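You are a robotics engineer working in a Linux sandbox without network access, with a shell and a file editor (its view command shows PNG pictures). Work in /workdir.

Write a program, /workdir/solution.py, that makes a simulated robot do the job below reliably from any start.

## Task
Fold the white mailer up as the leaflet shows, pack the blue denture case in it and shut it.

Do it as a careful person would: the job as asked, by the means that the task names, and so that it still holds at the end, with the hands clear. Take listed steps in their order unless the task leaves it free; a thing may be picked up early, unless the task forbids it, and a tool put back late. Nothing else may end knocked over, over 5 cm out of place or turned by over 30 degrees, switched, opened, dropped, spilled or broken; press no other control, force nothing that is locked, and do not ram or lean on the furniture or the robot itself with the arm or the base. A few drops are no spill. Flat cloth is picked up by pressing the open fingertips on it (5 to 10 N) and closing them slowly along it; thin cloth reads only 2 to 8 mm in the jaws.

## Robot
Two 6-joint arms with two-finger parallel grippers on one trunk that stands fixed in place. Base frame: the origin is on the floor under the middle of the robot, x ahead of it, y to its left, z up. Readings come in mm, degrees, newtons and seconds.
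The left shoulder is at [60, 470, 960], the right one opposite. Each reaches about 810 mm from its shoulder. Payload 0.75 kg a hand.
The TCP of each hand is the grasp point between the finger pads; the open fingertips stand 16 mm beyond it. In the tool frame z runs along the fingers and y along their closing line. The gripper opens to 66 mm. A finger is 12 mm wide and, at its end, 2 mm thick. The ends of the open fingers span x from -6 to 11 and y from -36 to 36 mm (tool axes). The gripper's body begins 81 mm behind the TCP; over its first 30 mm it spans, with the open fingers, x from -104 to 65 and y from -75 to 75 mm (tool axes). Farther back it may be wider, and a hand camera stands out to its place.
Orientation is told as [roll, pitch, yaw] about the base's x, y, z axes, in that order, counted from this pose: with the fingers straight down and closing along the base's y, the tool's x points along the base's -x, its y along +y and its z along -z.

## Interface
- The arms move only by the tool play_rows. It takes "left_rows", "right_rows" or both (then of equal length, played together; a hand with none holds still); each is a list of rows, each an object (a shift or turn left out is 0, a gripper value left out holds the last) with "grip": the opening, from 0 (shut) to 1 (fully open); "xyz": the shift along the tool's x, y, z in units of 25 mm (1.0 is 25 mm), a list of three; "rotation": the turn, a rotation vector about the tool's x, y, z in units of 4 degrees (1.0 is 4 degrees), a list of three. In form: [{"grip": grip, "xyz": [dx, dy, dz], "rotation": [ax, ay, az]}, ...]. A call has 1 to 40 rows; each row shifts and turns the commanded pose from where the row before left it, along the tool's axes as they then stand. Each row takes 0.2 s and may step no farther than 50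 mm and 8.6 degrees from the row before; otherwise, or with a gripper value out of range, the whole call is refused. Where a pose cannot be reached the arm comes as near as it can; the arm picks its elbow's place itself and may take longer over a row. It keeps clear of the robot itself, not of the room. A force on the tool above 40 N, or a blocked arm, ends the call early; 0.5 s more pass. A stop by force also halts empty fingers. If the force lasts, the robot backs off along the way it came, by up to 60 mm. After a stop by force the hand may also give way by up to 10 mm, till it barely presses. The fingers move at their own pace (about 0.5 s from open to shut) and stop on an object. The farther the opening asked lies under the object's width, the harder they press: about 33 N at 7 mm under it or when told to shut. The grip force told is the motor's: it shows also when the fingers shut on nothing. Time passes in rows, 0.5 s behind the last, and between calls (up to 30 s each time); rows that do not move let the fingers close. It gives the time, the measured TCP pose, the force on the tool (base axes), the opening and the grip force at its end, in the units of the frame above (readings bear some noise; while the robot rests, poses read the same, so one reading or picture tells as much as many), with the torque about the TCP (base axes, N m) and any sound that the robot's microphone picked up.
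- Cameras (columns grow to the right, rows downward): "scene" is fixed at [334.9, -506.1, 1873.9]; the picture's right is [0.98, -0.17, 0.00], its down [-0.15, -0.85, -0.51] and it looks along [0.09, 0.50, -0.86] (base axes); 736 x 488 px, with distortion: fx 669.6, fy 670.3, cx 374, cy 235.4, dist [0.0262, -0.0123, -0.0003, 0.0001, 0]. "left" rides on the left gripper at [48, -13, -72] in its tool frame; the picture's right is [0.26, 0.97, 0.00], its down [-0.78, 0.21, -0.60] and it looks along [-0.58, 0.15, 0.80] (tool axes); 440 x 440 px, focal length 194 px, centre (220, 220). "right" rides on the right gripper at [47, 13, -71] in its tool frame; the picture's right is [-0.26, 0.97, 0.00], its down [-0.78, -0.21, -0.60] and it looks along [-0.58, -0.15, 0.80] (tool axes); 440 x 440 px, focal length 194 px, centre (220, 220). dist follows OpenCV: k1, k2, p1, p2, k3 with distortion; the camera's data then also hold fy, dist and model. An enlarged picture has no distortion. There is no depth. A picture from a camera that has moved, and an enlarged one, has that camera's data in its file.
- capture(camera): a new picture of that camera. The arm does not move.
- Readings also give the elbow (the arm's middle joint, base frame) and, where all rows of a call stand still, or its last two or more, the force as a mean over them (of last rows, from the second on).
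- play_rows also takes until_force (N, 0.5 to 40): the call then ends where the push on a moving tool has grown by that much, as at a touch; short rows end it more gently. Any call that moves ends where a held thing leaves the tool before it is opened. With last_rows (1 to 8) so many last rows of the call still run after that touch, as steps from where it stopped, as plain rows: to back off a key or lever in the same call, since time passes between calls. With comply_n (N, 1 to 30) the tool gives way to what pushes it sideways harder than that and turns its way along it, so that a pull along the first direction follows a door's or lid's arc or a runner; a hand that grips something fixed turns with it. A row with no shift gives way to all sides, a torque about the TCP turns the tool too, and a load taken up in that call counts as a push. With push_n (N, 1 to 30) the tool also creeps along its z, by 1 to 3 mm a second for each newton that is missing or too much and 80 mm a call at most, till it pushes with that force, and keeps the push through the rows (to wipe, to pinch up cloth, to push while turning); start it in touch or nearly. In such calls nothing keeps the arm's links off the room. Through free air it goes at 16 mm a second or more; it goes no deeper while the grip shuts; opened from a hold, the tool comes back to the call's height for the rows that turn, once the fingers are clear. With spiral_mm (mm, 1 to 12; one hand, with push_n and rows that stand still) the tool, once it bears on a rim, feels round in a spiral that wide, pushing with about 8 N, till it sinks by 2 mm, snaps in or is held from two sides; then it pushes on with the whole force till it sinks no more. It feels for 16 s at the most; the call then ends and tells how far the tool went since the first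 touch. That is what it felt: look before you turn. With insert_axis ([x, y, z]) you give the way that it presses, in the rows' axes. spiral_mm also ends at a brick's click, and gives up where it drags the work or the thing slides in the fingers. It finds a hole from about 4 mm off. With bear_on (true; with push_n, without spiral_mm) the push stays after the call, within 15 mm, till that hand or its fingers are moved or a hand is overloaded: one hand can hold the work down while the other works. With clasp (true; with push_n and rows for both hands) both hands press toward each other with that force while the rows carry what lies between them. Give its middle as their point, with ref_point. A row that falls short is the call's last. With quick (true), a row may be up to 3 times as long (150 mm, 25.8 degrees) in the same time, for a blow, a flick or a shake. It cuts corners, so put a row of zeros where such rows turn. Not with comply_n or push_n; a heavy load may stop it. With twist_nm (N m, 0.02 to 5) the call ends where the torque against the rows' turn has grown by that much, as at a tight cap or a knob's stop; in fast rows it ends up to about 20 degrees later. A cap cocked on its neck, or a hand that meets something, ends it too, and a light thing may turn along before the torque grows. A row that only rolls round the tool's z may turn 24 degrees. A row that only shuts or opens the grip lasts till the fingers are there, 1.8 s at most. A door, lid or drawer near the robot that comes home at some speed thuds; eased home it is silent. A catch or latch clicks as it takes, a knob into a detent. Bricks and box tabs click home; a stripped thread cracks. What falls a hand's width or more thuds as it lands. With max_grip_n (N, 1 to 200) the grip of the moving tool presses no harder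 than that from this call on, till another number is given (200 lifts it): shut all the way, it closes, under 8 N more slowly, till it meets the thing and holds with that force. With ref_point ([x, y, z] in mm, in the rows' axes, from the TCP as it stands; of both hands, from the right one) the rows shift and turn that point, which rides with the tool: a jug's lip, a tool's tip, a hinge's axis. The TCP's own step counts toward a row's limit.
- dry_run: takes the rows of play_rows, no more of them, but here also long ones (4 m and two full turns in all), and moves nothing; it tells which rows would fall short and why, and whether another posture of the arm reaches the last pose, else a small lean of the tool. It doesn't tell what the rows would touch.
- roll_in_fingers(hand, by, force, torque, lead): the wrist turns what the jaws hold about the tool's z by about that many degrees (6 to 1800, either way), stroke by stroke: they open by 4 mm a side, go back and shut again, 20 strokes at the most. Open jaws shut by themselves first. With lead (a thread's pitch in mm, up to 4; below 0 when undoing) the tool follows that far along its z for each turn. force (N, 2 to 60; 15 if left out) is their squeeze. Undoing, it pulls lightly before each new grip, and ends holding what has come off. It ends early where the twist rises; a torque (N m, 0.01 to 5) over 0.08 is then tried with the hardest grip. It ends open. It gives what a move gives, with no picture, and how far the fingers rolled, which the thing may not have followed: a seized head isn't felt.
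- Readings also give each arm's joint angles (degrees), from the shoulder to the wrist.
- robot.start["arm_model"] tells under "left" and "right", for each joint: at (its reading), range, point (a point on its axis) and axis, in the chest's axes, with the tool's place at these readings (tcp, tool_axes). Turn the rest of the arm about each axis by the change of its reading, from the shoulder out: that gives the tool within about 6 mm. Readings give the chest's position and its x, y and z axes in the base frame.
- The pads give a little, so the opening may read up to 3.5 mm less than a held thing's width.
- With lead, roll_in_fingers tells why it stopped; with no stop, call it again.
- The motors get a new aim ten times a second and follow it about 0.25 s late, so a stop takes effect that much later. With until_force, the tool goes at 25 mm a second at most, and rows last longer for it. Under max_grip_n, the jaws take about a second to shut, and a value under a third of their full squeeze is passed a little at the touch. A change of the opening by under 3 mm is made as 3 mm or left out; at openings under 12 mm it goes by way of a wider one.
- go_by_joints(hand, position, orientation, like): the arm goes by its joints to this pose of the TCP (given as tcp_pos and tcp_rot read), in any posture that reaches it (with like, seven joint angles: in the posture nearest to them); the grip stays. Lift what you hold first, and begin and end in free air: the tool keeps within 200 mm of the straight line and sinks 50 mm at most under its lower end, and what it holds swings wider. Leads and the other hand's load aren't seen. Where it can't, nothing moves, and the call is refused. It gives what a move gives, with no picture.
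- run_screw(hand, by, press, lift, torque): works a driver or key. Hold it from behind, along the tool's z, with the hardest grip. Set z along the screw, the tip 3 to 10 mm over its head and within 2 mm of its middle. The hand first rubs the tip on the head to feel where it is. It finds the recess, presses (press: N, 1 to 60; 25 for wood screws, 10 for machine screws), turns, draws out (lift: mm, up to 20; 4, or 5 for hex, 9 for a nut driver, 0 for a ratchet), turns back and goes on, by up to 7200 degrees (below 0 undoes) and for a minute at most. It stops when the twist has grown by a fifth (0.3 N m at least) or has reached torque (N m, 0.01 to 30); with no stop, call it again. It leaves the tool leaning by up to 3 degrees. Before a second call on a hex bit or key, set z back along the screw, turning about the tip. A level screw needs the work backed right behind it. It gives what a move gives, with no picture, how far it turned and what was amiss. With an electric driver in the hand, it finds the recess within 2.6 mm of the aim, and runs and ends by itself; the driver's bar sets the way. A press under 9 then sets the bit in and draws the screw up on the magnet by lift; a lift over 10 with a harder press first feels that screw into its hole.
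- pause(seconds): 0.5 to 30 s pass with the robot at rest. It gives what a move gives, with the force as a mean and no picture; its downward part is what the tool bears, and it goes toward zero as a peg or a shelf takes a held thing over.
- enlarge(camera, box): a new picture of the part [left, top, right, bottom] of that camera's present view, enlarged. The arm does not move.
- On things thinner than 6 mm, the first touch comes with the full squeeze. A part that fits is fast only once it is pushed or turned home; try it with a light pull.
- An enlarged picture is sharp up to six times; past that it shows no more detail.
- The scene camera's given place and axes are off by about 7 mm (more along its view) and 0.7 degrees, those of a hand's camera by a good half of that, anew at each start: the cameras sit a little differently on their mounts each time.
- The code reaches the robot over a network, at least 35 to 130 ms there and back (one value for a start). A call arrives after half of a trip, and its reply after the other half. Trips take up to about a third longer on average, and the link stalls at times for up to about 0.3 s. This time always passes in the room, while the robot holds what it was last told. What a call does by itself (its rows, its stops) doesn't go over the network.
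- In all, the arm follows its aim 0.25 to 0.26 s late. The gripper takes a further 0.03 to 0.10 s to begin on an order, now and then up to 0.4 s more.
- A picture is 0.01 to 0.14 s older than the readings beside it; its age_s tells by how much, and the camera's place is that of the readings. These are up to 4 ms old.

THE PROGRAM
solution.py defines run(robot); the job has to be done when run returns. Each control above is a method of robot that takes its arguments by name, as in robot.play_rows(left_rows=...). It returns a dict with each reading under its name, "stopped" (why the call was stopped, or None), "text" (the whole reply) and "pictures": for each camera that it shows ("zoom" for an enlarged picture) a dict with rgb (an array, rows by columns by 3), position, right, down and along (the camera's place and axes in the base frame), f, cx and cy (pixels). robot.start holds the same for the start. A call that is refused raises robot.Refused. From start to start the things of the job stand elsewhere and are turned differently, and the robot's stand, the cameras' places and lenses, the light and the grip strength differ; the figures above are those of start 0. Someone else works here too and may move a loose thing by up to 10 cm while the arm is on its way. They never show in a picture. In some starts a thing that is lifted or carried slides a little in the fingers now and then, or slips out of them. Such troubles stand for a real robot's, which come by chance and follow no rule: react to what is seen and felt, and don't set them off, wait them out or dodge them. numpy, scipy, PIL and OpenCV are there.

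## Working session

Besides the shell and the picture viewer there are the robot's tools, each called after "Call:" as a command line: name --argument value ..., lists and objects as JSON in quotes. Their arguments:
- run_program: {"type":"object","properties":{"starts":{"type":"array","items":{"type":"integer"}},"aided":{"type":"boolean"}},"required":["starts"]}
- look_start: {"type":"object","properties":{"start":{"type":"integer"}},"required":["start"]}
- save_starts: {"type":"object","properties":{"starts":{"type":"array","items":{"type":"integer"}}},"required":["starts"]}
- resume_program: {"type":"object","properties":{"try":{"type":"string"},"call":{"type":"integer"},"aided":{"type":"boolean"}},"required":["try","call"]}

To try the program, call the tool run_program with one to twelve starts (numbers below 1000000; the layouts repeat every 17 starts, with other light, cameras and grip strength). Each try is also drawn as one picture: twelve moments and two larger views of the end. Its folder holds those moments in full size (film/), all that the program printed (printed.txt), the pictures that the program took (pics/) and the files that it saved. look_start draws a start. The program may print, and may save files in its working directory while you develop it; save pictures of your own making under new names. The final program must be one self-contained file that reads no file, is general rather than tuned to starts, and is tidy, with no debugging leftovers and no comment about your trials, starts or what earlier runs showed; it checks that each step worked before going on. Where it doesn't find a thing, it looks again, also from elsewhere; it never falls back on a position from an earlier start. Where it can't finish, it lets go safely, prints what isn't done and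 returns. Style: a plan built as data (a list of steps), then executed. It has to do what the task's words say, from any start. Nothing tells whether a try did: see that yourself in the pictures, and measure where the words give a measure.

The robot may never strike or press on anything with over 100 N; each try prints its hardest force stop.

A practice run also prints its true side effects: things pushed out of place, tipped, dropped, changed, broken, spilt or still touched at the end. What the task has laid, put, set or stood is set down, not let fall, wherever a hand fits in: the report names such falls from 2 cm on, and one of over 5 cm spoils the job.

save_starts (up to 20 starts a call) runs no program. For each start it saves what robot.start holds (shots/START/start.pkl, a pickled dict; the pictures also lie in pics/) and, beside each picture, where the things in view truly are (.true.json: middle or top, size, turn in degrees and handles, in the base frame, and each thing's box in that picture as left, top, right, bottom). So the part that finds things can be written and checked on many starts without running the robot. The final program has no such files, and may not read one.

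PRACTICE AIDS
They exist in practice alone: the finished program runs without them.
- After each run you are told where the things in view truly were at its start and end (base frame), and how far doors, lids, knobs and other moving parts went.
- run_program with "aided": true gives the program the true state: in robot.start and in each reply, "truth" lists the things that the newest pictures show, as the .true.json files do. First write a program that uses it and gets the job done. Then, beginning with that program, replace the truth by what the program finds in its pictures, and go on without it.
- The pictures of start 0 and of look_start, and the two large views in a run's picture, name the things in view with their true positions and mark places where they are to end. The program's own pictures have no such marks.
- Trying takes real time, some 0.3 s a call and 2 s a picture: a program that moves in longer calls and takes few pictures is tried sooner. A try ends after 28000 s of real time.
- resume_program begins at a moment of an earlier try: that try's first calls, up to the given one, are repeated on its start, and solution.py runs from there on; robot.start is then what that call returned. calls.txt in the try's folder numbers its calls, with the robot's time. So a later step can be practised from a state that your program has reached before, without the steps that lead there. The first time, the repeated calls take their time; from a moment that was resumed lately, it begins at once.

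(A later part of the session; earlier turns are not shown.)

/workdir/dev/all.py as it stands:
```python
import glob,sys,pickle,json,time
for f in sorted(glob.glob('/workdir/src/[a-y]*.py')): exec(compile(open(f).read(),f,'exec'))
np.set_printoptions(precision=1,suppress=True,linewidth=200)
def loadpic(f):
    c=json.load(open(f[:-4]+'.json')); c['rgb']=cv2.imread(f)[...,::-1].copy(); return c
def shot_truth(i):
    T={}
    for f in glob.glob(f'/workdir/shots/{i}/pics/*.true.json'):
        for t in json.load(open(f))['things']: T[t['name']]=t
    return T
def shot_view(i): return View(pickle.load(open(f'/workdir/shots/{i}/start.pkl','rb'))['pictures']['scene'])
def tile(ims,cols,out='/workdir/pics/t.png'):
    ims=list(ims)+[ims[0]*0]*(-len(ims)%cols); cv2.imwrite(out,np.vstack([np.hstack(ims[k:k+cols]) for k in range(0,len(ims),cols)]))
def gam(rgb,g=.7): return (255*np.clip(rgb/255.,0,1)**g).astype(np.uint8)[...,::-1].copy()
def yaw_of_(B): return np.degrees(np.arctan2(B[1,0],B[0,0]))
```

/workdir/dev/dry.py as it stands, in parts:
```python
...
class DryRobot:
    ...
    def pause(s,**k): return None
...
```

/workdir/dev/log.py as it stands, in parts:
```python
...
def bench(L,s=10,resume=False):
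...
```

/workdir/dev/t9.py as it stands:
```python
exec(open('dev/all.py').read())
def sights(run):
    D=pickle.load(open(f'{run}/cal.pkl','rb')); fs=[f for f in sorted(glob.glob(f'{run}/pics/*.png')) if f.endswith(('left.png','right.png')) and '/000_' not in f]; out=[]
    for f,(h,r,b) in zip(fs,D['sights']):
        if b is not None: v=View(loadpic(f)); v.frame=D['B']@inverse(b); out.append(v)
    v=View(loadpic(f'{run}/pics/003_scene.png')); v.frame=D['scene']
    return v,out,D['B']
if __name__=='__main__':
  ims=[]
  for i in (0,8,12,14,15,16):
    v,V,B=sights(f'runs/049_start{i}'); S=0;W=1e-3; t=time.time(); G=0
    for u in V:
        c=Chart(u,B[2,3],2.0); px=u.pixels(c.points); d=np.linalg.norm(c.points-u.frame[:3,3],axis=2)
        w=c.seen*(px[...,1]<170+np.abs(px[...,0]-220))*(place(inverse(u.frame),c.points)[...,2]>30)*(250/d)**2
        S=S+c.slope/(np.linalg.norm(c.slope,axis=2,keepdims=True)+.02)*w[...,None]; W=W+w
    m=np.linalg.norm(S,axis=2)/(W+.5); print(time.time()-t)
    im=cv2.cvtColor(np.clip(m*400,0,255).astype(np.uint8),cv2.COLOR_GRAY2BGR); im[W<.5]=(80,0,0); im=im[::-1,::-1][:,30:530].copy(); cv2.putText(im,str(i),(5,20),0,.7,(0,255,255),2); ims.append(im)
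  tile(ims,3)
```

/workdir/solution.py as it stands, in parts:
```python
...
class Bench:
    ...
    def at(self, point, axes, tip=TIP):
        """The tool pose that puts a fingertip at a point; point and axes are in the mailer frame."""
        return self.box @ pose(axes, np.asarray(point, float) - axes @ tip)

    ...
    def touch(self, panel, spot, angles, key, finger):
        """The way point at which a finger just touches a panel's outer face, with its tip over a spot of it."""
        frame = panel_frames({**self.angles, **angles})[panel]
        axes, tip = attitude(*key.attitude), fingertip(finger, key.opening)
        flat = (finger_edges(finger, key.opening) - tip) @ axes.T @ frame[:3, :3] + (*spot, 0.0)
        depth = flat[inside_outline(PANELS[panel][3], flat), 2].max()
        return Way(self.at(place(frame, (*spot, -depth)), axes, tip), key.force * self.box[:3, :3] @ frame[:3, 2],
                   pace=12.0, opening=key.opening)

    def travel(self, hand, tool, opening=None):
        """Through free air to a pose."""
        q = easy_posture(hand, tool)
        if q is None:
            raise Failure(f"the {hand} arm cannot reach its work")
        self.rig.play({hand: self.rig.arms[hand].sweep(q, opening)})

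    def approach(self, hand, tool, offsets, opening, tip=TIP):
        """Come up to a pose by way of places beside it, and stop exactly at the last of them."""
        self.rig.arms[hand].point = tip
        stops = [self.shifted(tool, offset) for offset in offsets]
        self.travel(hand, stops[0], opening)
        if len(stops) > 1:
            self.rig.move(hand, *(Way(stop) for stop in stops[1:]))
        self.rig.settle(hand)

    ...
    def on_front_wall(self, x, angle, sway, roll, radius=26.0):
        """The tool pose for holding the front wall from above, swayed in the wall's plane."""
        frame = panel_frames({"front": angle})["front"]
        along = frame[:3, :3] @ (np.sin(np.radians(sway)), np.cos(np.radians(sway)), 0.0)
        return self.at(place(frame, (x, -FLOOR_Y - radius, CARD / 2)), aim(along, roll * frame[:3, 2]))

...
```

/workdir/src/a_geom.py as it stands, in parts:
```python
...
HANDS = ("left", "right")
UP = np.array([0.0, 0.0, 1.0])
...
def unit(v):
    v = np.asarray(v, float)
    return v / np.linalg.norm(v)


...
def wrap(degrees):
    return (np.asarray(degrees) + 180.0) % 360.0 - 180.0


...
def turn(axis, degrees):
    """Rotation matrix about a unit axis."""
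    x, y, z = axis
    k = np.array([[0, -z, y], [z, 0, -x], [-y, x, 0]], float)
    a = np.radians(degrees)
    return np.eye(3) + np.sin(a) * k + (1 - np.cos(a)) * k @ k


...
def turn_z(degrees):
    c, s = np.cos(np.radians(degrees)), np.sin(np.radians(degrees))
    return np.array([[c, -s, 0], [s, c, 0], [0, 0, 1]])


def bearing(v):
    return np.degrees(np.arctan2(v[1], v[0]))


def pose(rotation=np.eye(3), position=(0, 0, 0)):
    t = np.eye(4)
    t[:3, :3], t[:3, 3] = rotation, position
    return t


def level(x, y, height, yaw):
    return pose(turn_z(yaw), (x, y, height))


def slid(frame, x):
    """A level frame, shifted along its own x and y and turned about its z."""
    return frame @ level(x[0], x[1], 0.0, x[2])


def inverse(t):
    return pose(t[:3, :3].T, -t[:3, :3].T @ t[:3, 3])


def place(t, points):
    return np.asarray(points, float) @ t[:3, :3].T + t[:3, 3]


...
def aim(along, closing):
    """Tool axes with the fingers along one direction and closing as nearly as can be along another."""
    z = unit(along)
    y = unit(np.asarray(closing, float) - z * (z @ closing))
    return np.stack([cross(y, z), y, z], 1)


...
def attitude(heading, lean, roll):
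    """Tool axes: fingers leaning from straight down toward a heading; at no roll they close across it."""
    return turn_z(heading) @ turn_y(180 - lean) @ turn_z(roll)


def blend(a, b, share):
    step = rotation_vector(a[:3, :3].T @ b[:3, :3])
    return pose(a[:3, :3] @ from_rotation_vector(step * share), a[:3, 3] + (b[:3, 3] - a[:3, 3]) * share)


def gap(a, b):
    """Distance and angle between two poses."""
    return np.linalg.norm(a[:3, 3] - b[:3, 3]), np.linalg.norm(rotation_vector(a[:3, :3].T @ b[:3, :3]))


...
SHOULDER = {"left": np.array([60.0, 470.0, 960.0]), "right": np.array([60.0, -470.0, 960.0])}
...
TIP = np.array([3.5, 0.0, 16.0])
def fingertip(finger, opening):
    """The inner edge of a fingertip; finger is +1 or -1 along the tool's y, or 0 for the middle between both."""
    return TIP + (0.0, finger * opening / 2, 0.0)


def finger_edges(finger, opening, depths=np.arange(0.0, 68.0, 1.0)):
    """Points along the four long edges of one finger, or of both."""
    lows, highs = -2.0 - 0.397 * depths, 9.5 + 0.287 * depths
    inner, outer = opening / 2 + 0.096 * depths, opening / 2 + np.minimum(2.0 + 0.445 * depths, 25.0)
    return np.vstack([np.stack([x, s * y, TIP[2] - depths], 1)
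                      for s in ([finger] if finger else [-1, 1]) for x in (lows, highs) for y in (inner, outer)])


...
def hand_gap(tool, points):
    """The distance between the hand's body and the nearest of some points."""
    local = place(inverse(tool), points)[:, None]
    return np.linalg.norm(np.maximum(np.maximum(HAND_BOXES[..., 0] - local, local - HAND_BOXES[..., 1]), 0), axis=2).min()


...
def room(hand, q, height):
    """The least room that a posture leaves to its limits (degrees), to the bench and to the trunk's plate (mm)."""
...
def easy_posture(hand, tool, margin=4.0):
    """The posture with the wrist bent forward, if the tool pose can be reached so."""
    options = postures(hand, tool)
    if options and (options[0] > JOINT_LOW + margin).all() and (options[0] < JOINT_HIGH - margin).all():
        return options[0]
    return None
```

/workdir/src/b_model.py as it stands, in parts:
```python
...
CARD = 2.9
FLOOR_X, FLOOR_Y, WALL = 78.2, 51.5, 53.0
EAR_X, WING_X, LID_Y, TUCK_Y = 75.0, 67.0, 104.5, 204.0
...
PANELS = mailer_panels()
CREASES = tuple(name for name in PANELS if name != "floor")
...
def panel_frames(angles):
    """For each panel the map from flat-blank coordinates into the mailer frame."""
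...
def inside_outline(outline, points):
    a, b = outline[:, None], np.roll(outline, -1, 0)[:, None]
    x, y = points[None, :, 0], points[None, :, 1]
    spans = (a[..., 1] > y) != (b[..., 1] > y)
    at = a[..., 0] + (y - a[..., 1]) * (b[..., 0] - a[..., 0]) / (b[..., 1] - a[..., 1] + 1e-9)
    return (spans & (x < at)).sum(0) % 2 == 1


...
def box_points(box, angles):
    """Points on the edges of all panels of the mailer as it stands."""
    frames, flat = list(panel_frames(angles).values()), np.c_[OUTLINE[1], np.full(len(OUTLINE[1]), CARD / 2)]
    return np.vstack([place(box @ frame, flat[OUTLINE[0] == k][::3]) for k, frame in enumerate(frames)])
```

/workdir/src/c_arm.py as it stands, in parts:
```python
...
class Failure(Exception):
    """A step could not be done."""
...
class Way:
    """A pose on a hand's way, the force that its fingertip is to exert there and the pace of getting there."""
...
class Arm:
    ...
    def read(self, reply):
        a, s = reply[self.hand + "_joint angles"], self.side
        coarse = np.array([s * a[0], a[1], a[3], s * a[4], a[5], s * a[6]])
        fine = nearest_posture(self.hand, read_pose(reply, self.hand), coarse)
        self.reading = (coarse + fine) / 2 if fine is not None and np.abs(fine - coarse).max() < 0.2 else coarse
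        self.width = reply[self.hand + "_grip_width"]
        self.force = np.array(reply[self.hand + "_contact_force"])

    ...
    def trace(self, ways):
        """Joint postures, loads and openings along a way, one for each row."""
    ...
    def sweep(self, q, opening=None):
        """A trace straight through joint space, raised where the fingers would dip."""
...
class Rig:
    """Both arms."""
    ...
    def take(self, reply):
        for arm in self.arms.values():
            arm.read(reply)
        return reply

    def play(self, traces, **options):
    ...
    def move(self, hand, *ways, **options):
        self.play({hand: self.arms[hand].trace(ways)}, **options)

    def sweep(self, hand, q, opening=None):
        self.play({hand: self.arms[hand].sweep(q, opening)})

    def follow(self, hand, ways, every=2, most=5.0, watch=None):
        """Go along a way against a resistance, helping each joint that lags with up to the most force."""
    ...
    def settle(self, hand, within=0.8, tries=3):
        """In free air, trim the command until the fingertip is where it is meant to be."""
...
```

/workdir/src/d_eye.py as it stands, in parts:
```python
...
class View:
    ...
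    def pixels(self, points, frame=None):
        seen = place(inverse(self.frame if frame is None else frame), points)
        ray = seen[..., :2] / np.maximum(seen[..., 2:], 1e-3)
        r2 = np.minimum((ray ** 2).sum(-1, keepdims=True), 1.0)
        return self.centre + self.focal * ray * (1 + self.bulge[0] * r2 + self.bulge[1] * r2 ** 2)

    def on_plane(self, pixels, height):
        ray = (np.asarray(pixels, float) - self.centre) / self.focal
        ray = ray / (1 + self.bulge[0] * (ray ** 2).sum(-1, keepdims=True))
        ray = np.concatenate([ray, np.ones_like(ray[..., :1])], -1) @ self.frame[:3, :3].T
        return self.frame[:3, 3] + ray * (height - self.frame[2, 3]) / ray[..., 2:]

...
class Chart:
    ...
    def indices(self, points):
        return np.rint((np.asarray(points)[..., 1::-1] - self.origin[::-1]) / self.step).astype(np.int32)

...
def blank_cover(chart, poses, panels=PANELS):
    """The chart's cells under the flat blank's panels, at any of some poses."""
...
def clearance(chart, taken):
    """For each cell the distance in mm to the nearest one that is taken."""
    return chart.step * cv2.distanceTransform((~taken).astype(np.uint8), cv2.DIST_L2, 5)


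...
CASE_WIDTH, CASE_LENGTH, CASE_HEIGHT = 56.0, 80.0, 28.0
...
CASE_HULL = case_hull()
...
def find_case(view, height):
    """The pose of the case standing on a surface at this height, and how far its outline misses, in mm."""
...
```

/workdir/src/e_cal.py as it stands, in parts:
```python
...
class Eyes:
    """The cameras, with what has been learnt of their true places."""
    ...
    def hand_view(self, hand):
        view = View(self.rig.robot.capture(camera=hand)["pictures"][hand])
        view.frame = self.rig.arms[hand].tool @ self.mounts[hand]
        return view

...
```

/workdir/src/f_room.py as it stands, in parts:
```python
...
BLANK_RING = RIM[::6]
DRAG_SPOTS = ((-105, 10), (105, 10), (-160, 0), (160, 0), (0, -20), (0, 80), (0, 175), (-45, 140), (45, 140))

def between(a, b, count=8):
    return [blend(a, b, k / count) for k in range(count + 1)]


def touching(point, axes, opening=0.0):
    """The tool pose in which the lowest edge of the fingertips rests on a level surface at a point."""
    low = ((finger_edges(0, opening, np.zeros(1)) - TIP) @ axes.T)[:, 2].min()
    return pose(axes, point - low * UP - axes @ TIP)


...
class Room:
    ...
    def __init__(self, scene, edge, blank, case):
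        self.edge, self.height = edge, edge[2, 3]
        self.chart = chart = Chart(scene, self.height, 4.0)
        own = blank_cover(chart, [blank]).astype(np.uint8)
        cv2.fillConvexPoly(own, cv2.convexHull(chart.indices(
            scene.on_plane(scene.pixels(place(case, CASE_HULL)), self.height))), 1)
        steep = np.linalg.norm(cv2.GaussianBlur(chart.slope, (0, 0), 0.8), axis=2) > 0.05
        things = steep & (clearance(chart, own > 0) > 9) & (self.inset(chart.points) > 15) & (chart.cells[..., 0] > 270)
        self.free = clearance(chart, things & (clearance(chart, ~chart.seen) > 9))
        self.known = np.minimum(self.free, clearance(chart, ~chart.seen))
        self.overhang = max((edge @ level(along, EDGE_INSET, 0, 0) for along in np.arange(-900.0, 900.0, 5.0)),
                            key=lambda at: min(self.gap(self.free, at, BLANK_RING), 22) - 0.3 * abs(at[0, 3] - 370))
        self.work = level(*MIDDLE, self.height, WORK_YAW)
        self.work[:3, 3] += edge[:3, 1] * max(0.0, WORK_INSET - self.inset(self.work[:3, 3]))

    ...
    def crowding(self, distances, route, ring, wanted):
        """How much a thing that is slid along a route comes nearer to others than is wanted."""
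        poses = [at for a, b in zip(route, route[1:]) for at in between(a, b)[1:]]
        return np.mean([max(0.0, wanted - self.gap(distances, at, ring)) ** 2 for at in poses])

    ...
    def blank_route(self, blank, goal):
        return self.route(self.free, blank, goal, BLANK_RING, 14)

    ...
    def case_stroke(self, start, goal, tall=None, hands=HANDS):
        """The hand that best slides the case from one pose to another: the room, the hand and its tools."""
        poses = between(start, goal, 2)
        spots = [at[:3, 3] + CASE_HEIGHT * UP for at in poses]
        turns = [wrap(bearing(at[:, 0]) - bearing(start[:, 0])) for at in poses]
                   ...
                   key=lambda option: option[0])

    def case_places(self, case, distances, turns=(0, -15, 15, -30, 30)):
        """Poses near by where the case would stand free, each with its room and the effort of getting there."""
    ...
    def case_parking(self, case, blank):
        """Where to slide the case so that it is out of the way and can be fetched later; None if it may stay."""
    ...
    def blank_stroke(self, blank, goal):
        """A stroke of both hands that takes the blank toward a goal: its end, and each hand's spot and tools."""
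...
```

View /workdir/pics/t.png

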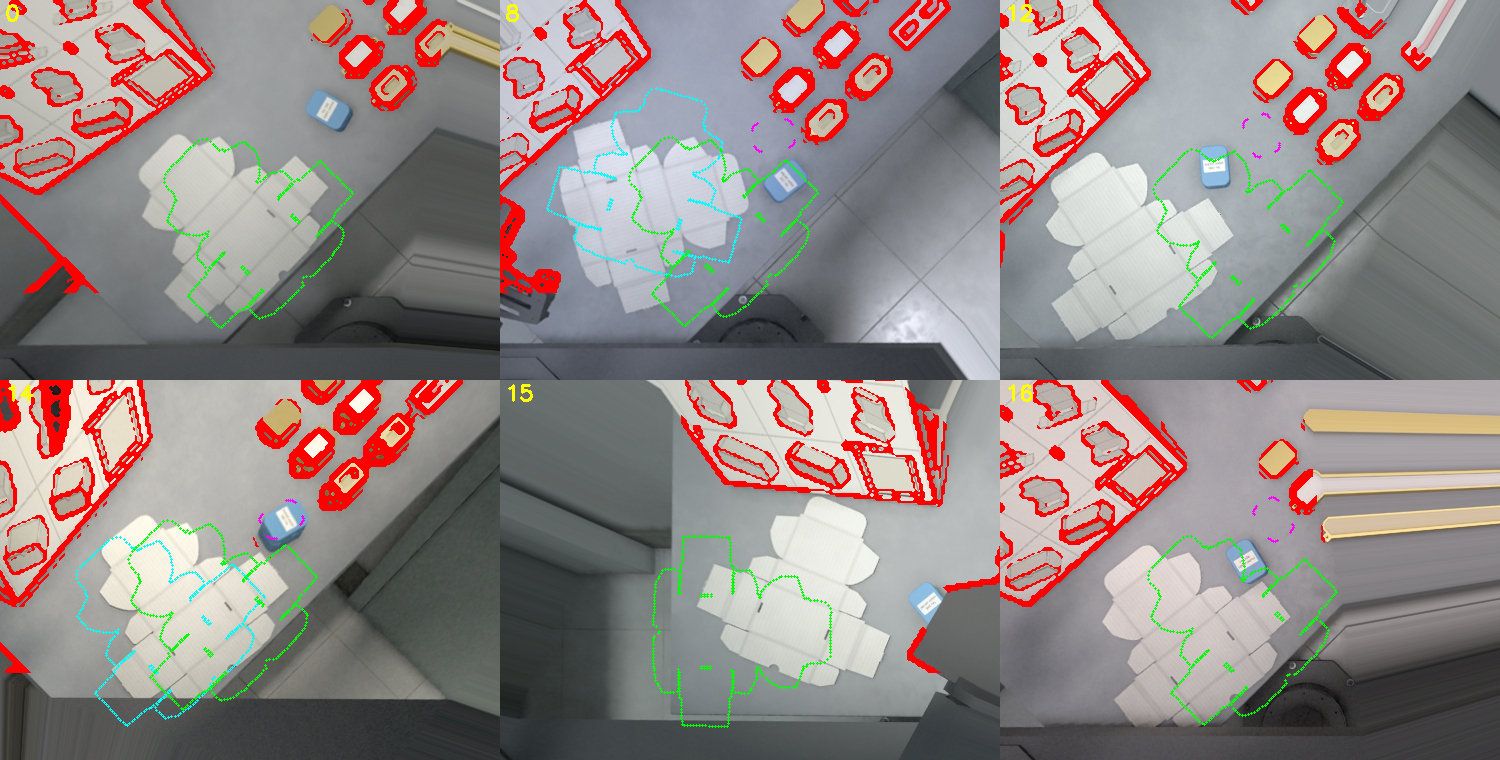

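```bash
cd /workdir && export OMP_NUM_THREADS=1 OPENBLAS_NUM_THREADS=1 && python3 - <<'E'
s=open('src/f_room.py').read()
s=s.replace('''        own = blank_cover(chart, [blank]).astype(np.uint8)
        cv2.fillConvexPoly(own, cv2.convexHull(chart.indices(
            scene.on_plane(scene.pixels(place(case, CASE_HULL)), self.height))), 1)
''','''        own = blank_cover(chart, [blank]).astype(np.uint8)
        shaded = np.vstack([CASE_HULL, CASE_HULL * (1.5, 1.35, 0)])
        cv2.fillConvexPoly(own, cv2.convexHull(chart.indices(
            scene.on_plane(scene.pixels(place(case, shaded)), self.height))), 1)
''')
s=s.replace("DRAG_SPOTS = ((-105, 10), (105, 10), (-160, 0), (160, 0), (0, -20), (0, 80), (0, 175), (-45, 140), (45, 140))",
"DRAG_SPOTS = [(0, -20), (0, 80), (0, 175), (0, 228)] + [(s * x, y) for s in (-1, 1)\n                                                        for x, y in ((105, 10), (165, 0), (45, 140), (88, 160), (98, 75))]")
open('src/f_room.py','w').write(s)
E
timeout 300 python3 dev/t11.py
```

```text
0 [369.8  -1.7] -44.49999999999999 [390.  65.] 2 0.1
   stroke [369.8  -1.7] -45 [((0, 228), np.float64(22.0)), ((165, 0), np.float64(22.0))] 0.3
park [ 540. -120.] -15 (13.56, 'right')
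8 [369.1  72.1] -45.000000000000014 [404.3  79.3] 2 0.4
   stroke [407.6 221.6] -125 [((-165, 0), np.float64(22.0)), ((88, 160), np.float64(34.0))] 1.3
   stroke [369.1  72.1] -45 [((-98, 75), np.float64(22.0)), ((165, 0), np.float64(22.0))] 1.5
park [588.  16.] 15 (np.float64(9.727491286428288), 'left')
12 [350.5  17.4] -44.00000000000002 [390.  65.] 2 3.9
   stroke [350.5  17.4] -44 [((-88, 160), np.float64(22.0)), ((165, 0), np.float64(45.0))] 4.1
park [588.  -8.] 0 (np.float64(8.440673364876742), 'left')
14 [368.3  67.5] -45.49999999999998 [401.6  76.4] 3 0.6
   stroke [378.2  69.8] -46 [((0, 228), np.float64(22.0)), ((165, 0), np.float64(22.0))] 0.8
   stroke [368.3  67.5] -46 [((0, 228), np.float64(22.0)), ((165, 0), np.float64(22.0))] 1.1
15 [356.1 126.9] 179.5 [390.  65.] 2 0.1
   stroke [356.1 126.9] 179 [((-165, 0), np.float64(22.0)), ((0, 175), np.float64(22.0))] 0.4
park [580.  -8.] 0 (np.float64(8.91882493742939), 'right')
16 [355.7   9.2] -45.000000000000014 [390.  65.] 2 0.3
   stroke [355.7   9.2] -45 [((0, 228), np.float64(22.0)), ((165, 0), np.float64(22.0))] 0.6
```

```bash
cd /workdir && cat > src/g_job.py <<'E'


# ---------------------------------------------------------------- handling the mailer

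SIDE = {"left": -1, "right": 1}
OTHER = {"left": "right", "right": "left"}


def sided(vector, hand):
    """A point or offset that is given for the mailer's right side, on either side."""
    return np.array([SIDE[hand] * vector[0], *vector[1:]], float)


def sided_attitude(angles, hand):
    heading, lean, roll = angles
    return (heading, lean, roll) if hand == "right" else (180 - heading, lean, -roll)


def part_way(a, b, share):
    return tuple(np.add(a, share * np.subtract(b, a)))


def raised(tool, height):
    return pose(tool[:3, :3], tool[:3, 3] + height * UP)


@dataclass
class Key:
    """A moment of a fold: the creases' angles, and the tool's attitude, opening and push at it."""
    angles: tuple
    attitude: tuple
    opening: float = 0.0
    force: float = 0.0


def between_keys(keys, step=9.0):
    out = [keys[0]]
    for a, b in zip(keys, keys[1:]):
        count = max(1, int(np.ceil(np.abs(np.subtract(b.angles, a.angles)).sum() / step)))
        for share in np.arange(1, count + 1) / count:
            out.append(Key(*(np.add(u, np.subtract(v, u) * share) for u, v in zip(vars(a).values(), vars(b).values()))))
    return out


class Bench:
    """The arms at work, with what is known of the mailer's place, its creases and the case."""

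    def __init__(self, robot):
        self.rig = Rig(robot)
        self.eyes = Eyes(self.rig)
        self.room = self.box = self.case = None
        self.angles = dict.fromkeys(CREASES, 0.0)
        self.busy = set()

    # -------- looking

    def look(self, creases=()):
        """Measures the mailer's place and some of its creases anew."""
        self.box, self.angles = self.eyes.track(self.box, self.angles, creases)

    def confirm(self):
        """Before the first touch: the mailer must still be where the hand is bound for."""
        box = self.box
        self.look()
        far, turned = gap(box, self.box)
        if far > 3.5 or turned > 2.5:
            raise Failure("the mailer has been moved")
        self.box = box

    def see_case(self, hand):
        """Measures the case's place with a hand's camera; false if it is not plainly in view."""
        case, miss = find_case(self.eyes.hand_view(hand), self.room.height)
        self.case = case if miss < 3.5 else self.case
        return miss < 3.5

    # -------- poses

    def at(self, point, axes, tip=TIP):
        """The tool pose that puts a fingertip at a point; point and axes are in the mailer frame."""
        return self.box @ pose(axes, np.asarray(point, float) - axes @ tip)

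    def resting(self, point, angles, opening=0.0):
        return self.box @ touching(np.array(point, float), attitude(*angles), opening)

    def shifted(self, tool, offset):
        return pose(tool[:3, :3], tool[:3, 3] + self.box[:3, :3] @ offset)

    def backward(self, tool):
        return -self.box[:3, :3].T @ tool[:3, 2]

    def frame(self, panel, **angles):
        return panel_frames({**self.angles, **angles})[panel]

    def touch(self, panel, spot, angles, key, finger):
        """The way point at which a finger just touches a panel's outer face, with its tip over a spot of it."""
        frame = self.frame(panel, **angles)
        axes, tip = attitude(*key.attitude), fingertip(finger, key.opening)
        flat = (finger_edges(finger, key.opening) - tip) @ axes.T @ frame[:3, :3] + (*spot, 0.0)
        depth = flat[inside_outline(PANELS[panel][3], flat), 2].max()
        return Way(self.at(place(frame, (*spot, -depth)), axes, tip), key.force * self.box[:3, :3] @ frame[:3, 2],
                   pace=12.0, opening=key.opening)

    def arc(self, panel, spot, creases, keys, finger=0):
        return [self.touch(panel, spot, dict(zip(creases, key.angles)), key, finger) for key in between_keys(keys)]

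    def on_front_wall(self, x, angle, sway, roll, radius=26.0):
        """The tool pose for holding the front wall from above, swayed in the wall's plane."""
        frame = self.frame("front", front=angle)
        along = frame[:3, :3] @ (np.sin(np.radians(sway)), np.cos(np.radians(sway)), 0.0)
        return self.at(place(frame, (x, -FLOOR_Y - radius, CARD / 2)), aim(along, roll * frame[:3, 2]))

    def tipped(self, axis, pivot, degrees):
        r = turn(unit(axis), degrees)
        return self.box @ pose(r, pivot - r @ pivot)

    # -------- moves

    def wait(self, seconds):
        self.rig.take(self.rig.robot.pause(seconds=seconds))

    def travel(self, hand, tool, opening=None, tip=TIP):
        """Through free air to a pose."""
        q = easy_posture(hand, tool)
        if q is None:
            raise Failure(f"the {hand} arm cannot reach its work")
        self.rig.arms[hand].point = tip
        self.rig.sweep(hand, q, opening)

    def approach(self, hand, tool, offsets, opening, tip=TIP, check=None):
        """Come up to a pose by way of places beside it, and stop exactly at the last of them."""
        stops = [self.shifted(tool, offset) for offset in offsets]
        self.travel(hand, stops[0], opening, tip)
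        if check or not self.busy:
            (check or self.confirm)()
        self.busy.add(hand)
        self.rig.move(hand, *(Way(stop) for stop in stops[1:]))
        self.rig.settle(hand)

    def withdraw(self, hand, offsets, rest=True):
        start = self.rig.arms[hand].aimed
        self.rig.move(hand, *(Way(self.shifted(start, offset), pace=20.0) for offset in offsets))
        self.busy.discard(hand)
        if rest:
            self.rest(hand)

    def rest(self, hand):
        self.rig.sweep(hand, self.rig.arms[hand].home)

    def press(self, hand, tool, force, opening=0.0, check=None):
        """Set the fingertips down on something flat."""
        back = self.backward(tool)
        self.approach(hand, tool, [90 * back + (0, 0, 20), 8 * back], opening, check=check)
        self.rig.move(hand, Way(tool, pace=5.0), Way(tool, -force * UP))

    def unpress(self, hand, rest=True):
        self.withdraw(hand, [(0, 0, 0), (0, 0, 5), 90 * self.backward(self.rig.arms[hand].aimed) + (0, 0, 20)], rest)

    def grip(self, hand, tool, opening=26.0, back=80.0):
        away = self.backward(tool)
        self.approach(hand, tool, [(back + 30) * away, 12 * away], opening)
        self.rig.move(hand, Way(tool, pace=8.0))
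        self.rig.move(hand, Way(tool, opening=0.0), Way(tool), Way(tool))

    def ungrip(self, hand, opening=24.0, back=100.0, rest=True):
        tool = self.rig.arms[hand].aimed
        self.rig.move(hand, Way(tool), Way(tool, opening=opening), Way(tool))
        self.withdraw(hand, [back * self.backward(tool)], rest)

    def bear(self, hand, force):
        self.rig.move(hand, Way(self.rig.arms[hand].aimed, -force * UP))

    def carry(self, hand, boxes, share=1.0):
        """Take the held mailer through some poses; the hand makes only a share of their turn."""
        tool = self.rig.arms[hand].aimed
        ends = [box @ inverse(self.box) @ tool for box in boxes]
        self.rig.move(hand, *(Way(pose(blend(tool, end, share)[:3, :3], end[:3, 3]), pace=20.0) for end in ends))
        self.box = boxes[-1]
E
cat > src/h_steps.py <<'E'


# ---------------------------------------------------------------- sliding things into place

def dragging(tools, force):
    """Way points that press down and lean against the friction of what is slid along."""
    return [Way(b, force * (0.5 * unit(b[:3, 3] - a[:3, 3] + 1e-6) - UP), pace=99.0) for a, b in zip(tools, tools[1:])]


def slide_blank(bench, goal):
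    """One stroke of both hands toward a goal."""
    start = bench.box
    end, hands = bench.room.blank_stroke(start, bench.room.blank_route(start, goal)[1])
    poses = between(start, end, int(max(1, np.max(np.divide(gap(start, end), (10, 3))))))
    tools = {hand: [touching(place(at, (*spot, CARD)), axes) for at in poses] for hand, (spot, axes) in hands.items()}
    for hand in HANDS:
        bench.press(hand, tools[hand][0], 5)
    bench.rig.play({hand: bench.rig.arms[hand].trace(dragging(tools[hand], 5)) for hand in HANDS})
    bench.box = end
    for hand in HANDS:
        bench.unpress(hand)


def confirm_case(bench, hand):
    case = bench.case
    if not bench.see_case(hand):
        bench.case = None
        raise Failure("the case is not where it was")
    turned = wrap(2 * (bearing(bench.case[:, 0]) - bearing(case[:, 0]))) / 2
    bench.case = level(*bench.case[:3, 3], bearing(case[:, 0]) + turned)
    if gap(case, bench.case)[0] > 8 or abs(turned) > 12:
        raise Failure("the case has been moved")


def slide_case(bench, goal, tall=None):
    start = bench.case
    _, (first, *_), hand = bench.room.case_stroke(start, goal, tall)
    bench.press(hand, first, 8, 38.0, lambda: confirm_case(bench, hand))
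    poses = between(start, goal, int(max(2, np.max(np.divide(gap(start, goal), (8, 4))))))
    bench.rig.follow(hand, dragging([at @ inverse(start) @ first for at in poses], 8), 3)
    bench.unpress(hand)
    bench.case = None


def clear_case(bench):
    slide_case(bench, bench.room.case_parking(bench.case, bench.box))


# ---------------------------------------------------------------- the front and back walls

def fold_front(bench):
    """The wall overhangs the bench's edge: one finger comes up under it and bends it well past upright."""
    bench.press("left", bench.resting((-26, 14, CARD), (-40, 34, 0)), 20)
    spot, low, high = (35, -90), (128, 53, 100), (127, 53, 104)
    ways = bench.arc("front", spot, ["front"], [Key((0,), low, 36), Key((15,), low, 36, 3), Key((140,), high, 36, 4)], -1)
    bench.approach("right", ways[0].tool, [(30, -40, 90), (20, -35, -3), (0, 0, -6)], 36, fingertip(-1, 36))
    bench.rig.move("right", *ways)
    bench.wait(14)
    bench.rig.move("right", *bench.arc("front", spot, ["front"], [Key((140,), high, 36), Key((78,), high, 36)], -1))
    bench.angles["front"] = 82
    bench.withdraw("right", [(5, -20, 8), (20, -30, 80)])
    bench.unpress("left")


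def raise_back(bench):
    """The blank is tipped by its front wall, so that a finger gets under the lid and lifts it."""
    bench.grip("right", bench.on_front_wall(24, bench.angles["front"], -5, 1))
    bench.look()
    spot, low, high = (-56, 152), (-24, 60, -92), (-42, 60, -30)
    ways = bench.arc("lid", spot, ["back"], [Key((7,), low, 60), Key((15,), low, 60, 0.5), Key((86,), high, 60, 1.5)], 1)
    under, out = bench.at((*spot, 5), attitude(*low), fingertip(1, 60)), -turn_z(low[0])[:, 0]
    stops = [bench.shifted(under, offset) for offset in (100 * out + (0, 0, 70), 75 * out + (0, 0, 3))]
    tips = [bench.tipped((-1, 0, 0), np.array([0.0, 251.0, 0.0]), degrees) for degrees in (0, 5, 10, 15)]
    bench.carry("right", tips[1:], 0.6)
    bench.travel("left", stops[0], 60, fingertip(1, 60))
    bench.busy.add("left")
    bench.rig.move("left", Way(stops[1]))
    bench.rig.settle("left")
    bench.rig.move("left", Way(under, pace=12.0))
    bench.carry("right", tips[2::-1], 0.6)
    bench.ungrip("right", rest=False)
    bench.press("right", bench.resting((45, -2, CARD), (120, 23, 120)), 20)
    bench.rig.move("left", *ways)
    bench.wait(10)
    bench.rig.move("left", *bench.arc("lid", spot, ["back"], [Key((86,), high, 60), Key((40,), part_way(low, high, 0.4), 60)], 1))
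    bench.angles["back"] = 47
    away = bench.backward(bench.rig.arms["left"].aimed)
    bench.withdraw("left", [75 * away, 90 * away + (0, 0, 40)])
    bench.unpress("right")


def fold_back(bench):
    bench.press("right", bench.resting((165, 20, CARD), (128, 38, 0)), 22)
    spot, low, high = (-48, 158), (-41, 67, -14), (-43, 45, -18)
    first = min(bench.angles["back"] - 3, 55)
    ways = bench.arc("lid", spot, ["back"], [Key((first,), low), Key((60,), low, 0, 1.5), Key((145,), high, 0, 2)])
    away = bench.backward(ways[0].tool)
    bench.approach("left", ways[0].tool, [110 * away + (-20, 0, 60), 90 * away + (0, 8, -6), (0, 8, -6)], 0)
    bench.rig.move("left", *ways)
    bench.wait(14)
    bench.rig.move("left", *bench.arc("lid", spot, ["back"], [Key((145,), high), Key((76,), part_way(low, high, 0.2))]))
    bench.angles["back"] = 84
    bench.withdraw("left", [(-20, 15, 0), (-110, 30, 70)])
    bench.unpress("right")


def hold_front(bench, hand):
    side = SIDE[hand]
    bench.grip(hand, bench.on_front_wall(30 * side, bench.angles["front"], -15 * side, side))


def carry_to_work(bench):
    hold_front(bench, "right")
    bench.look()
    work = bench.room.work
    bench.carry("right", [raised(at, 1.5) for at in between(bench.box, work, 5)] + [work])
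    bench.ungrip("right")


# ---------------------------------------------------------------- the ears and the side walls

EARS = {  # the spot pushed, three attitudes on the way, and the offsets for coming and for going
    "back": ((111, 76), ((195, 45, 28), (180, 50, 40), (172, 56, 55)), ((60, 15, 90), (30, 8, 15), (0, 4, 0)), (70, -10, 90)),
    "front": ((109, -80), ((172, 40, 180), (180, 40, 180), (186, 40, 180)), ((30, -15, 70), (0, -4, 0)), (40, -10, 70)),
}


def fold_ear(bench, hand, wall):
    ear = f"{hand} {wall} ear"
    spot, attitudes, coming, going = EARS[wall]
    spot, (a, b, c) = sided(spot, hand), (sided_attitude(angles, hand) for angles in attitudes)
    ways = bench.arc(ear, spot, [ear], [Key((-4,), a), Key((12,), a, 0, 1), Key((85,), b, 0, 1.5), Key((152,), c, 0, 2)])
    bench.approach(hand, ways[0].tool, [sided(offset, hand) for offset in coming], 0)
    bench.rig.move(hand, *ways)
    bench.wait(8)
    bench.rig.move(hand, *bench.arc(ear, spot, [ear], [Key((152,), c), Key((85,), b), Key((76,), b)]))
    bench.angles[ear] = 86
    bench.withdraw(hand, [sided((20, 0, 15), hand), sided(going, hand)])


def fold_ears(bench, hand):
    hold_front(bench, OTHER[hand])
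    bench.bear(OTHER[hand], 10)
    for wall in EARS:
        if not ear_in(bench, hand, wall):
            bench.look(["front", "back"])
            fold_ear(bench, hand, wall)
    bench.ungrip(OTHER[hand])


def ear_in(bench, hand, wall):
    return bench.angles[f"{hand} {wall} ear"] > 72


def nudge_back(bench, hand):
    """The back wall has crept outward; pushed upright again, it brings its ears down to the floor."""
    angles = sided_attitude((220, 50, 60), hand)
    ways = bench.arc(hand + " wing", sided((92, 142), hand), ["back"], [Key((58,), angles), Key((93,), angles, 0, 0.5)])
    bench.approach(hand, ways[0].tool, [sided((60, -10, 50), hand), sided((30, 0, 15), hand), (0, 0, 0)], 0)
    bench.rig.move(hand, *ways)
    bench.angles["back"] = 83
    bench.withdraw(hand, [(0, 20, 0), sided((50, 15, 20), hand)], rest=False)


def side_creases(hand):
    return [f"{hand} {part}" for part in ("outer", "top", "inner")]


def rolling_ways(bench, hand):
    """One finger raises the side wall and rolls it over the ears, while the other opens to straddle it."""
    a, b, c, d, e, f = (sided_attitude(angles, hand) for angles in (
        (182, 46, 13), (187, 36, -59), (147, 24, -118), (137, 22, -138), (121, 18, -149), (100, 15, -170)))
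    keys = [Key((17, 6, 6), a, 0, 0.3), Key((88, 10, 8), b, 0, 0.7), Key((90, 20, 12), part_way(b, c, 0.4), 0, 1.2),
            Key((90, 55, 12), c, 66, 1.2), Key((90, 88, 12), d, 66, 1.5), Key((90, 88, 45), e, 62, 1.5)]
    creases, finger = side_creases(hand), -SIDE[hand]
    return bench.arc(creases[2], sided((171, -5), hand), creases, keys, finger) + [
        bench.touch(creases[2], sided((171 + 11 * t, -5), hand), dict(zip(creases, (90, 87, 45 + 33 * t))),
                    Key((), part_way(e, f, t), 62 - 26 * t, 1.5), finger) for t in (0.25, 0.5, 0.75, 1.0)]


def fold_side(bench, hand):
    side, holder, rig = SIDE[hand], OTHER[hand], bench.rig
    bench.grip(holder, bench.on_front_wall(-40 * side, bench.angles["front"], 21 * side, -side, 35))
    bench.angles["front"] = 89
    rig.move(holder, Way(bench.on_front_wall(-40 * side, 89, 21 * side, -side, 35)))
    if bench.angles[holder + " inner"] < 70:
        bench.bear(holder, 10)
        nudge_back(bench, hand)
        bench.bear(holder, 0)
    first = rolling_ways(bench, hand)[0].tool
    stops = [bench.shifted(first, sided(offset, hand)) for offset in ((60, 5, 50), (45, 5, -2), (-3, 0, -2))]
    tips = [bench.tipped((-0.7, -side, 0), sided((-FLOOR_X, FLOOR_Y, 0), hand), degrees) for degrees in (0, 5, 10, 16)]
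    bench.carry(holder, tips[1:])
    bench.travel(hand, stops[0], 0, fingertip(-side, 0))
    bench.busy.add(hand)
    rig.move(hand, Way(stops[1]), Way(stops[2], pace=15.0))
    rig.settle(hand)
    bench.carry(holder, tips[2::-1])
    bench.bear(holder, 15)
    bench.angles.update(zip(side_creases(hand), (15, 3, 3)))
    bench.look()
    rig.move(hand, *rolling_ways(bench, hand))
    tool = inverse(bench.box) @ rig.arms[hand].aimed
    pinch = bench.at((74.5 * side, *place(tool, TIP)[1:]), tool[:3, :3])
    low = raised(pinch, -5)
    bench.angles.update(dict.fromkeys(side_creases(hand), 90))
    rig.move(hand, Way(pinch, opening=0), *[Way(pinch)] * 3)
    rig.move(hand, *[Way(pinch)] * 3, max_grip_n=18)
    rig.move(hand, Way(pinch, -24 * UP), Way(low, -24 * UP, pace=2.0), Way(low, -24 * UP))
    rig.move(hand, Way(low), Way(low, opening=30), Way(low), Way(low), max_grip_n=200)
    bench.withdraw(hand, [80 * bench.backward(low)], rest=False)
    press_top(bench, hand)
    leave_top(bench, hand)
    bench.ungrip(holder)


def press_top(bench, hand):
    """Lay the shut fingers across a side wall's top and press its tab home."""
    side, axes = SIDE[hand], attitude(*sided_attitude((172, 50, 0), hand))
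    edges = (finger_edges(0, 0, np.arange(0, 40, 0.5)) - TIP) @ axes.T + (62 * side, -16, 0)
    top = bench.at((62 * side, -16, 56.3 - edges[np.abs(side * edges[:, 0] - 75) < 5, 2].min()), axes)
    bench.approach(hand, top, [sided((20, 0, 50), hand), (0, 0, 8)], 0)
    bench.rig.lean(hand, top, 17 * bench.box[:3, :3] @ (-0.2 * side, 0, -1))


def leave_top(bench, hand):
    bench.withdraw(hand, [(0, 0, 0), (0, 0, 10), sided((30, 0, 50), hand)])


# ---------------------------------------------------------------- the tuck, the case and the wings

def on_tuck(bench, lid, tuck):
    frame, sway = bench.frame("tuck", lid=lid, tuck=tuck), np.radians(60)
    axes = aim(frame[:3, :3] @ (-np.sin(sway), -np.cos(sway), 0), -frame[:3, 2])
    return Way(bench.at(place(frame, (42, TUCK_Y + 23, CARD / 2)), axes), pace=12.0)


def fold_tuck(bench):
    press_top(bench, "right")
    leave_top(bench, "right")
    bench.look()
    press_top(bench, "left")
    bench.look(["back", "lid", "tuck"])
    start = bench.angles["lid"], bench.angles["tuck"]
    bench.grip("right", on_tuck(bench, *start).tool, 40, 30)
    bench.rig.follow("right", [on_tuck(bench, *part_way(start, (-29, 120), t)) for t in np.linspace(0, 1, 15)], 3, 4)
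    bench.wait(8)
    bench.rig.move("right", *(on_tuck(bench, *part_way((-29, 120), (-14, 68), t)) for t in np.linspace(0, 1, 7)))
    bench.angles.update(lid=-13, tuck=66)
    bench.ungrip("right", 30, 60)
    leave_top(bench, "left")


CASE_GRIP = pose(attitude(90, 25, 180), (0, 0, 13) - attitude(90, 25, 180) @ TIP)
INTO_BOX = ((110, -90, 95), (0, -70, 85), (0, -18, 55), (0, -5, 30))


def carrying_poses(bench, case):
    """The right hand's poses from the case to beside the box, if it can take the case as it is to set it down."""
    tall = box_points(bench.box, bench.angles)
    over = bench.shifted(bench.box @ level(0, 3, CARD, 0) @ CASE_GRIP, INTO_BOX[0])
    options = []
    for flip in (0, 180):
        pick = slid(case, (0, 0, flip)) @ CASE_GRIP
        tools = [pick] + between(raised(pick, 100), over, 6)
        postures = [easy_posture("right", tool) for tool in tools]
        if all(q is not None for q in postures) and np.abs(np.diff(postures, axis=0)).max() < 60:
            least = min(min(room("right", q, bench.room.height + 20) for q in postures),
                        min(hand_gap(tool, tall) for tool in tools) - 12)
            options += [(gap(pick, over)[1] - 5 * min(least, 12), tools)] * bool(least > 2)
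    return min(options, key=lambda o: o[0])[1] if options else None


def fetch_case(bench):
    """Slide the case to the nearest place from which it can be packed."""
    room_, tall = bench.room, box_points(bench.box, bench.angles)
    free = np.minimum(room_.free, clearance(room_.chart, blank_cover(room_.chart, [bench.box], ["floor", "back"])))
    places = sorted(((effort + 6 * room_.crowding(free, [bench.case, at], CASE_RING, 10), at)
                     for at, spare, effort in room_.case_places(bench.case, free)
                     if spare > 15 and np.linalg.norm((at[:3, 3] - SHOULDER["right"])[:2]) < 610), key=lambda p: p[0])
    for _, at in places:
        if (all(carrying_poses(bench, slid(at, error)) for error in ((0, 0, 0), (9, 9, 10), (-9, -9, -10), (9, -9, 10), (-9, 9, -10)))
                and room_.case_stroke(bench.case, at, tall)[0] > 2):
            return slide_case(bench, at, tall)
    raise Failure("the case cannot be brought within reach")


def pack_case(bench):
    rig, poses = bench.rig, carrying_poses(bench, bench.case)
    if poses is None:
        return fetch_case(bench)
    bench.travel("right", raised(poses[0], 90), 66)
    confirm_case(bench, "right")
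    pick, *way = carrying_poses(bench, bench.case) or poses
    bench.busy.add("right")
    rig.move("right", Way(raised(pick, 30)))
    rig.settle("right")
    rig.move("right", Way(pick, pace=10.0))
    rig.move("right", Way(pick, opening=0), *[Way(pick)] * 5, max_grip_n=15)
    bench.case = None
    if abs(rig.arms["right"].width - CASE_WIDTH) > 6:
        raise Failure("the case is not in the fingers")
    rig.move("right", *(Way(tool) for tool in way))
    bench.look()
    put = bench.box @ level(0, 3, CARD, 0) @ CASE_GRIP
    rig.move("right", *(Way(bench.shifted(put, offset)) for offset in INTO_BOX[1:]))
    rig.settle("right")
    rig.move("right", Way(raised(put, 1), pace=8.0), Way(put))
    rig.move("right", Way(put, opening=66), Way(put), Way(put), max_grip_n=200)
    bench.withdraw("right", [(0, -12, 45), (0, -60, 70)])


def hold_case(bench, hand, heading=102, opening=24, force=20):
    top = bench.resting(sided((4, -6, CARD + CASE_HEIGHT), hand), sided_attitude((heading, 27, 180), hand), opening)
    bench.approach(hand, top, [sided((50, -70, 65), hand), sided((10, -25, 50), hand), (0, 0, 8)], opening)
    bench.rig.lean(hand, top, -force * UP)


def leave_case(bench, hand):
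    bench.withdraw(hand, [(0, 0, 0), (0, 0, 10), sided((10, -25, 45), hand), sided((50, -70, 60), hand)])


def turn_case(bench):
    """Two fingertips twist the case round in the box, so that it lies along it, clear of the tuck."""
    case = inverse(bench.box) @ bench.case
    turned = (90 - bearing(case[:, 0])) % 180
    goal = level(0, 3.5, CARD, bearing(case[:, 0]) + turned)
    first = bench.resting(case[:3, 3] + CASE_HEIGHT * UP, (85 - turned / 2, 24, 180), 54)
    bench.approach("left", first, [(-50, -70, 65), (-10, -25, 50), (0, 0, 8)], 54)
    bench.rig.lean("left", first, -10 * UP)
    tools = [bench.box @ at @ inverse(bench.case) @ first for at in between(case, goal, 15)]
    bench.rig.follow("left", [Way(tool, -10 * UP) for tool in tools], 3)
    leave_case(bench, "left")
    bench.case = None


def fold_wing(bench, hand):
    hold_case(bench, OTHER[hand])
    bench.look(["lid"])
    wing, spot = hand + " wing", sided((102, 152), hand)
    a, b, c = (sided_attitude(angles, hand) for angles in ((185, 50, 47), (172, 50, 21), (163, 52, 35)))
    keys = [Key((-6, bench.angles["lid"]), a), Key((15, 0), a, 0, 1.5), Key((50, 2), part_way(a, b, 0.5), 0, 2),
            Key((90, -4), b, 0, 2), Key((146, -18), c, 0, 1.5)]
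    ways = bench.arc(wing, spot, [wing, "lid"], keys)
    bench.approach(hand, ways[0].tool, [sided((70, 10, 40), hand), sided((40, 8, 15), hand), (0, 5, 0)], 0)
    bench.rig.follow(hand, ways)
    bench.wait(8)
    bench.rig.move(hand, *bench.arc(wing, spot, [wing, "lid"], [Key((146, -18), c), Key((90, -14), b), Key((76, -14), b)]))
    bench.angles.update({wing: 86, "lid": -14})
    bench.withdraw(hand, [sided((20, 0, 15), hand), sided((70, -10, 50), hand)])
    leave_case(bench, OTHER[hand])


# ---------------------------------------------------------------- shutting the lid

def cupping(lean):
    """The left hand's attitude over the lid: swayed to the left, and leaning toward the back."""
    axes = turn((1, 0, 0), lean) @ attitude(0, 20, 0)
    heading, tilt = bearing(axes[:, 2]), np.degrees(np.arccos(-axes[2, 2]))
    return heading, tilt, bearing((attitude(heading, tilt, 0).T @ axes)[:, 0])


def cup(bench, x, key):
    """The front fingertip lies on the tuck and the rear one just off the lid; gives the way point and the lean."""
    (lid, tuck), (radius, clear) = key.angles, key.attitude
    frame = bench.frame("lid", lid=lid)
    front = place(bench.frame("tuck", lid=lid, tuck=tuck), (x, TUCK_Y + radius, 0))
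    across = -clear - place(inverse(frame), front)[2]
    chord = across * frame[:3, 2] - np.sqrt(max(key.opening ** 2 - across ** 2, 0)) * frame[:3, 1]
    lean = max(4, np.degrees(np.arctan2(chord[2], chord[1]))) if lid > 5 else 5
    tool = bench.at(front + (0, 0, 2), attitude(*cupping(lean)), fingertip(-1, key.opening))
    return Way(tool, -key.force * bench.box[:3, :3] @ frame[:3, 1], 12.0, key.opening), lean


def hold_side(bench):
    axes = attitude(180, 37, 180)
    ends = (finger_edges(0, 30, np.zeros(1)) - TIP) @ axes.T
    top = bench.at((80, -22, 55) - ends[ends[:, 2] < ends[:, 2].min() + 0.01].mean(0), axes)
    bench.approach("right", top, [(50, -10, 40), (0, 0, 8)], 30)
    bench.rig.lean("right", top, bench.box[:3, :3] @ (-4, 0, -15))


def shut_lid(bench):
    """The open fingers cup the tuck and lead it in behind the front wall; then one presses the lid down."""
    hold_side(bench)
    bench.look(["lid", "tuck"])
    rig, x, lid, tuck = bench.rig, -12, bench.angles["lid"], bench.angles["tuck"]
    keys = [Key((lid, tuck - 8), (30, 5), 36), Key((0, tuck + 10), (30, 5), 36, 1)] + [
        Key(angles, spots, 36, 2) for angles, spots in (((12, 110), (30, 5)), ((30, 117), (30, 4)), ((45, 119), (30, 2)),
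                                                        ((62, 118), (29, 1)), ((69, 112), (25, 0)), ((77, 100), (17, -1)))]
    ways, leans = zip(*(cup(bench, x, key) for key in between_keys(keys)))
    bench.approach("left", ways[0].tool, [(0, -30, 30), (0, 0, 5)], 36, fingertip(-1, 36))
    rig.follow("left", ways)
    spot = x, place(inverse(bench.box @ bench.frame("lid", lid=77)) @ ways[-1].tool, fingertip(1, 36))[1]
    rig.arms["left"].point = fingertip(1, 66)
    keys = [Key((angle,), cupping(leans[-1] - less), opening, 2)
            for angle, less, opening in ((78, 0, 36), (78, 3, 46), (78, 6, 56), (79, 8, 66))] + [Key((91,), cupping(6), 66, 4)]
    ways = [bench.touch("lid", spot, {"lid": key.angles[0]}, key, 1) for key in between_keys(keys, 4)]
    rig.follow("left", ways, 2, 8)
    for force in (10, 18):
        rig.move("left", *[Way(ways[-1].tool, -force * UP)] * 3)
    bench.angles.update({"lid": 90, "tuck": 90, "left wing": 90, "right wing": 90})
    bench.withdraw("left", [(0, 0, 0), (0, 0, 8), (0, 0, 38), (0, -30, 118)])
    bench.withdraw("right", [(0, 0, 0), (3, 0, 10), (50, -10, 40)])
E
export OMP_NUM_THREADS=1; cat > /tmp/c.py <<'E'
exec(open('/workdir/dev/all.py').read())
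new=cupping
MIRROR=SIDE
def mirror_attitude(angles, side):
    heading, lean, roll = angles
    return (heading, lean, roll) if side > 0 else (180 - heading, lean, -roll)
def old(lean,sway,roll,s):
    R=turn((1,0,0),lean)@attitude(180,sway,roll); z=R[:,2]; hd=np.degrees(np.arctan2(z[1],z[0]))%360; ln=np.degrees(np.arccos(-z[2])); M=attitude(hd,ln,0).T@R
    return mirror_attitude((hd,ln,roll+wrap(np.degrees(np.arctan2(M[1,0],M[0,0]))-roll)),s)
for l in (5,20,45): print(np.array(new(l)),np.array(old(l,20,0,-1)),-np.sign(attitude(*new(l))[1,1]))
E
python3 /tmp/c.py
```

```text
[13.5 20.6 14.3] [13.5 20.6 14.3] -1.0
[43.2 28.  46.8] [43.2 28.  46.8] -1.0
[62.8 48.4 71.1] [62.8 48.4 71.1] -1.0
```

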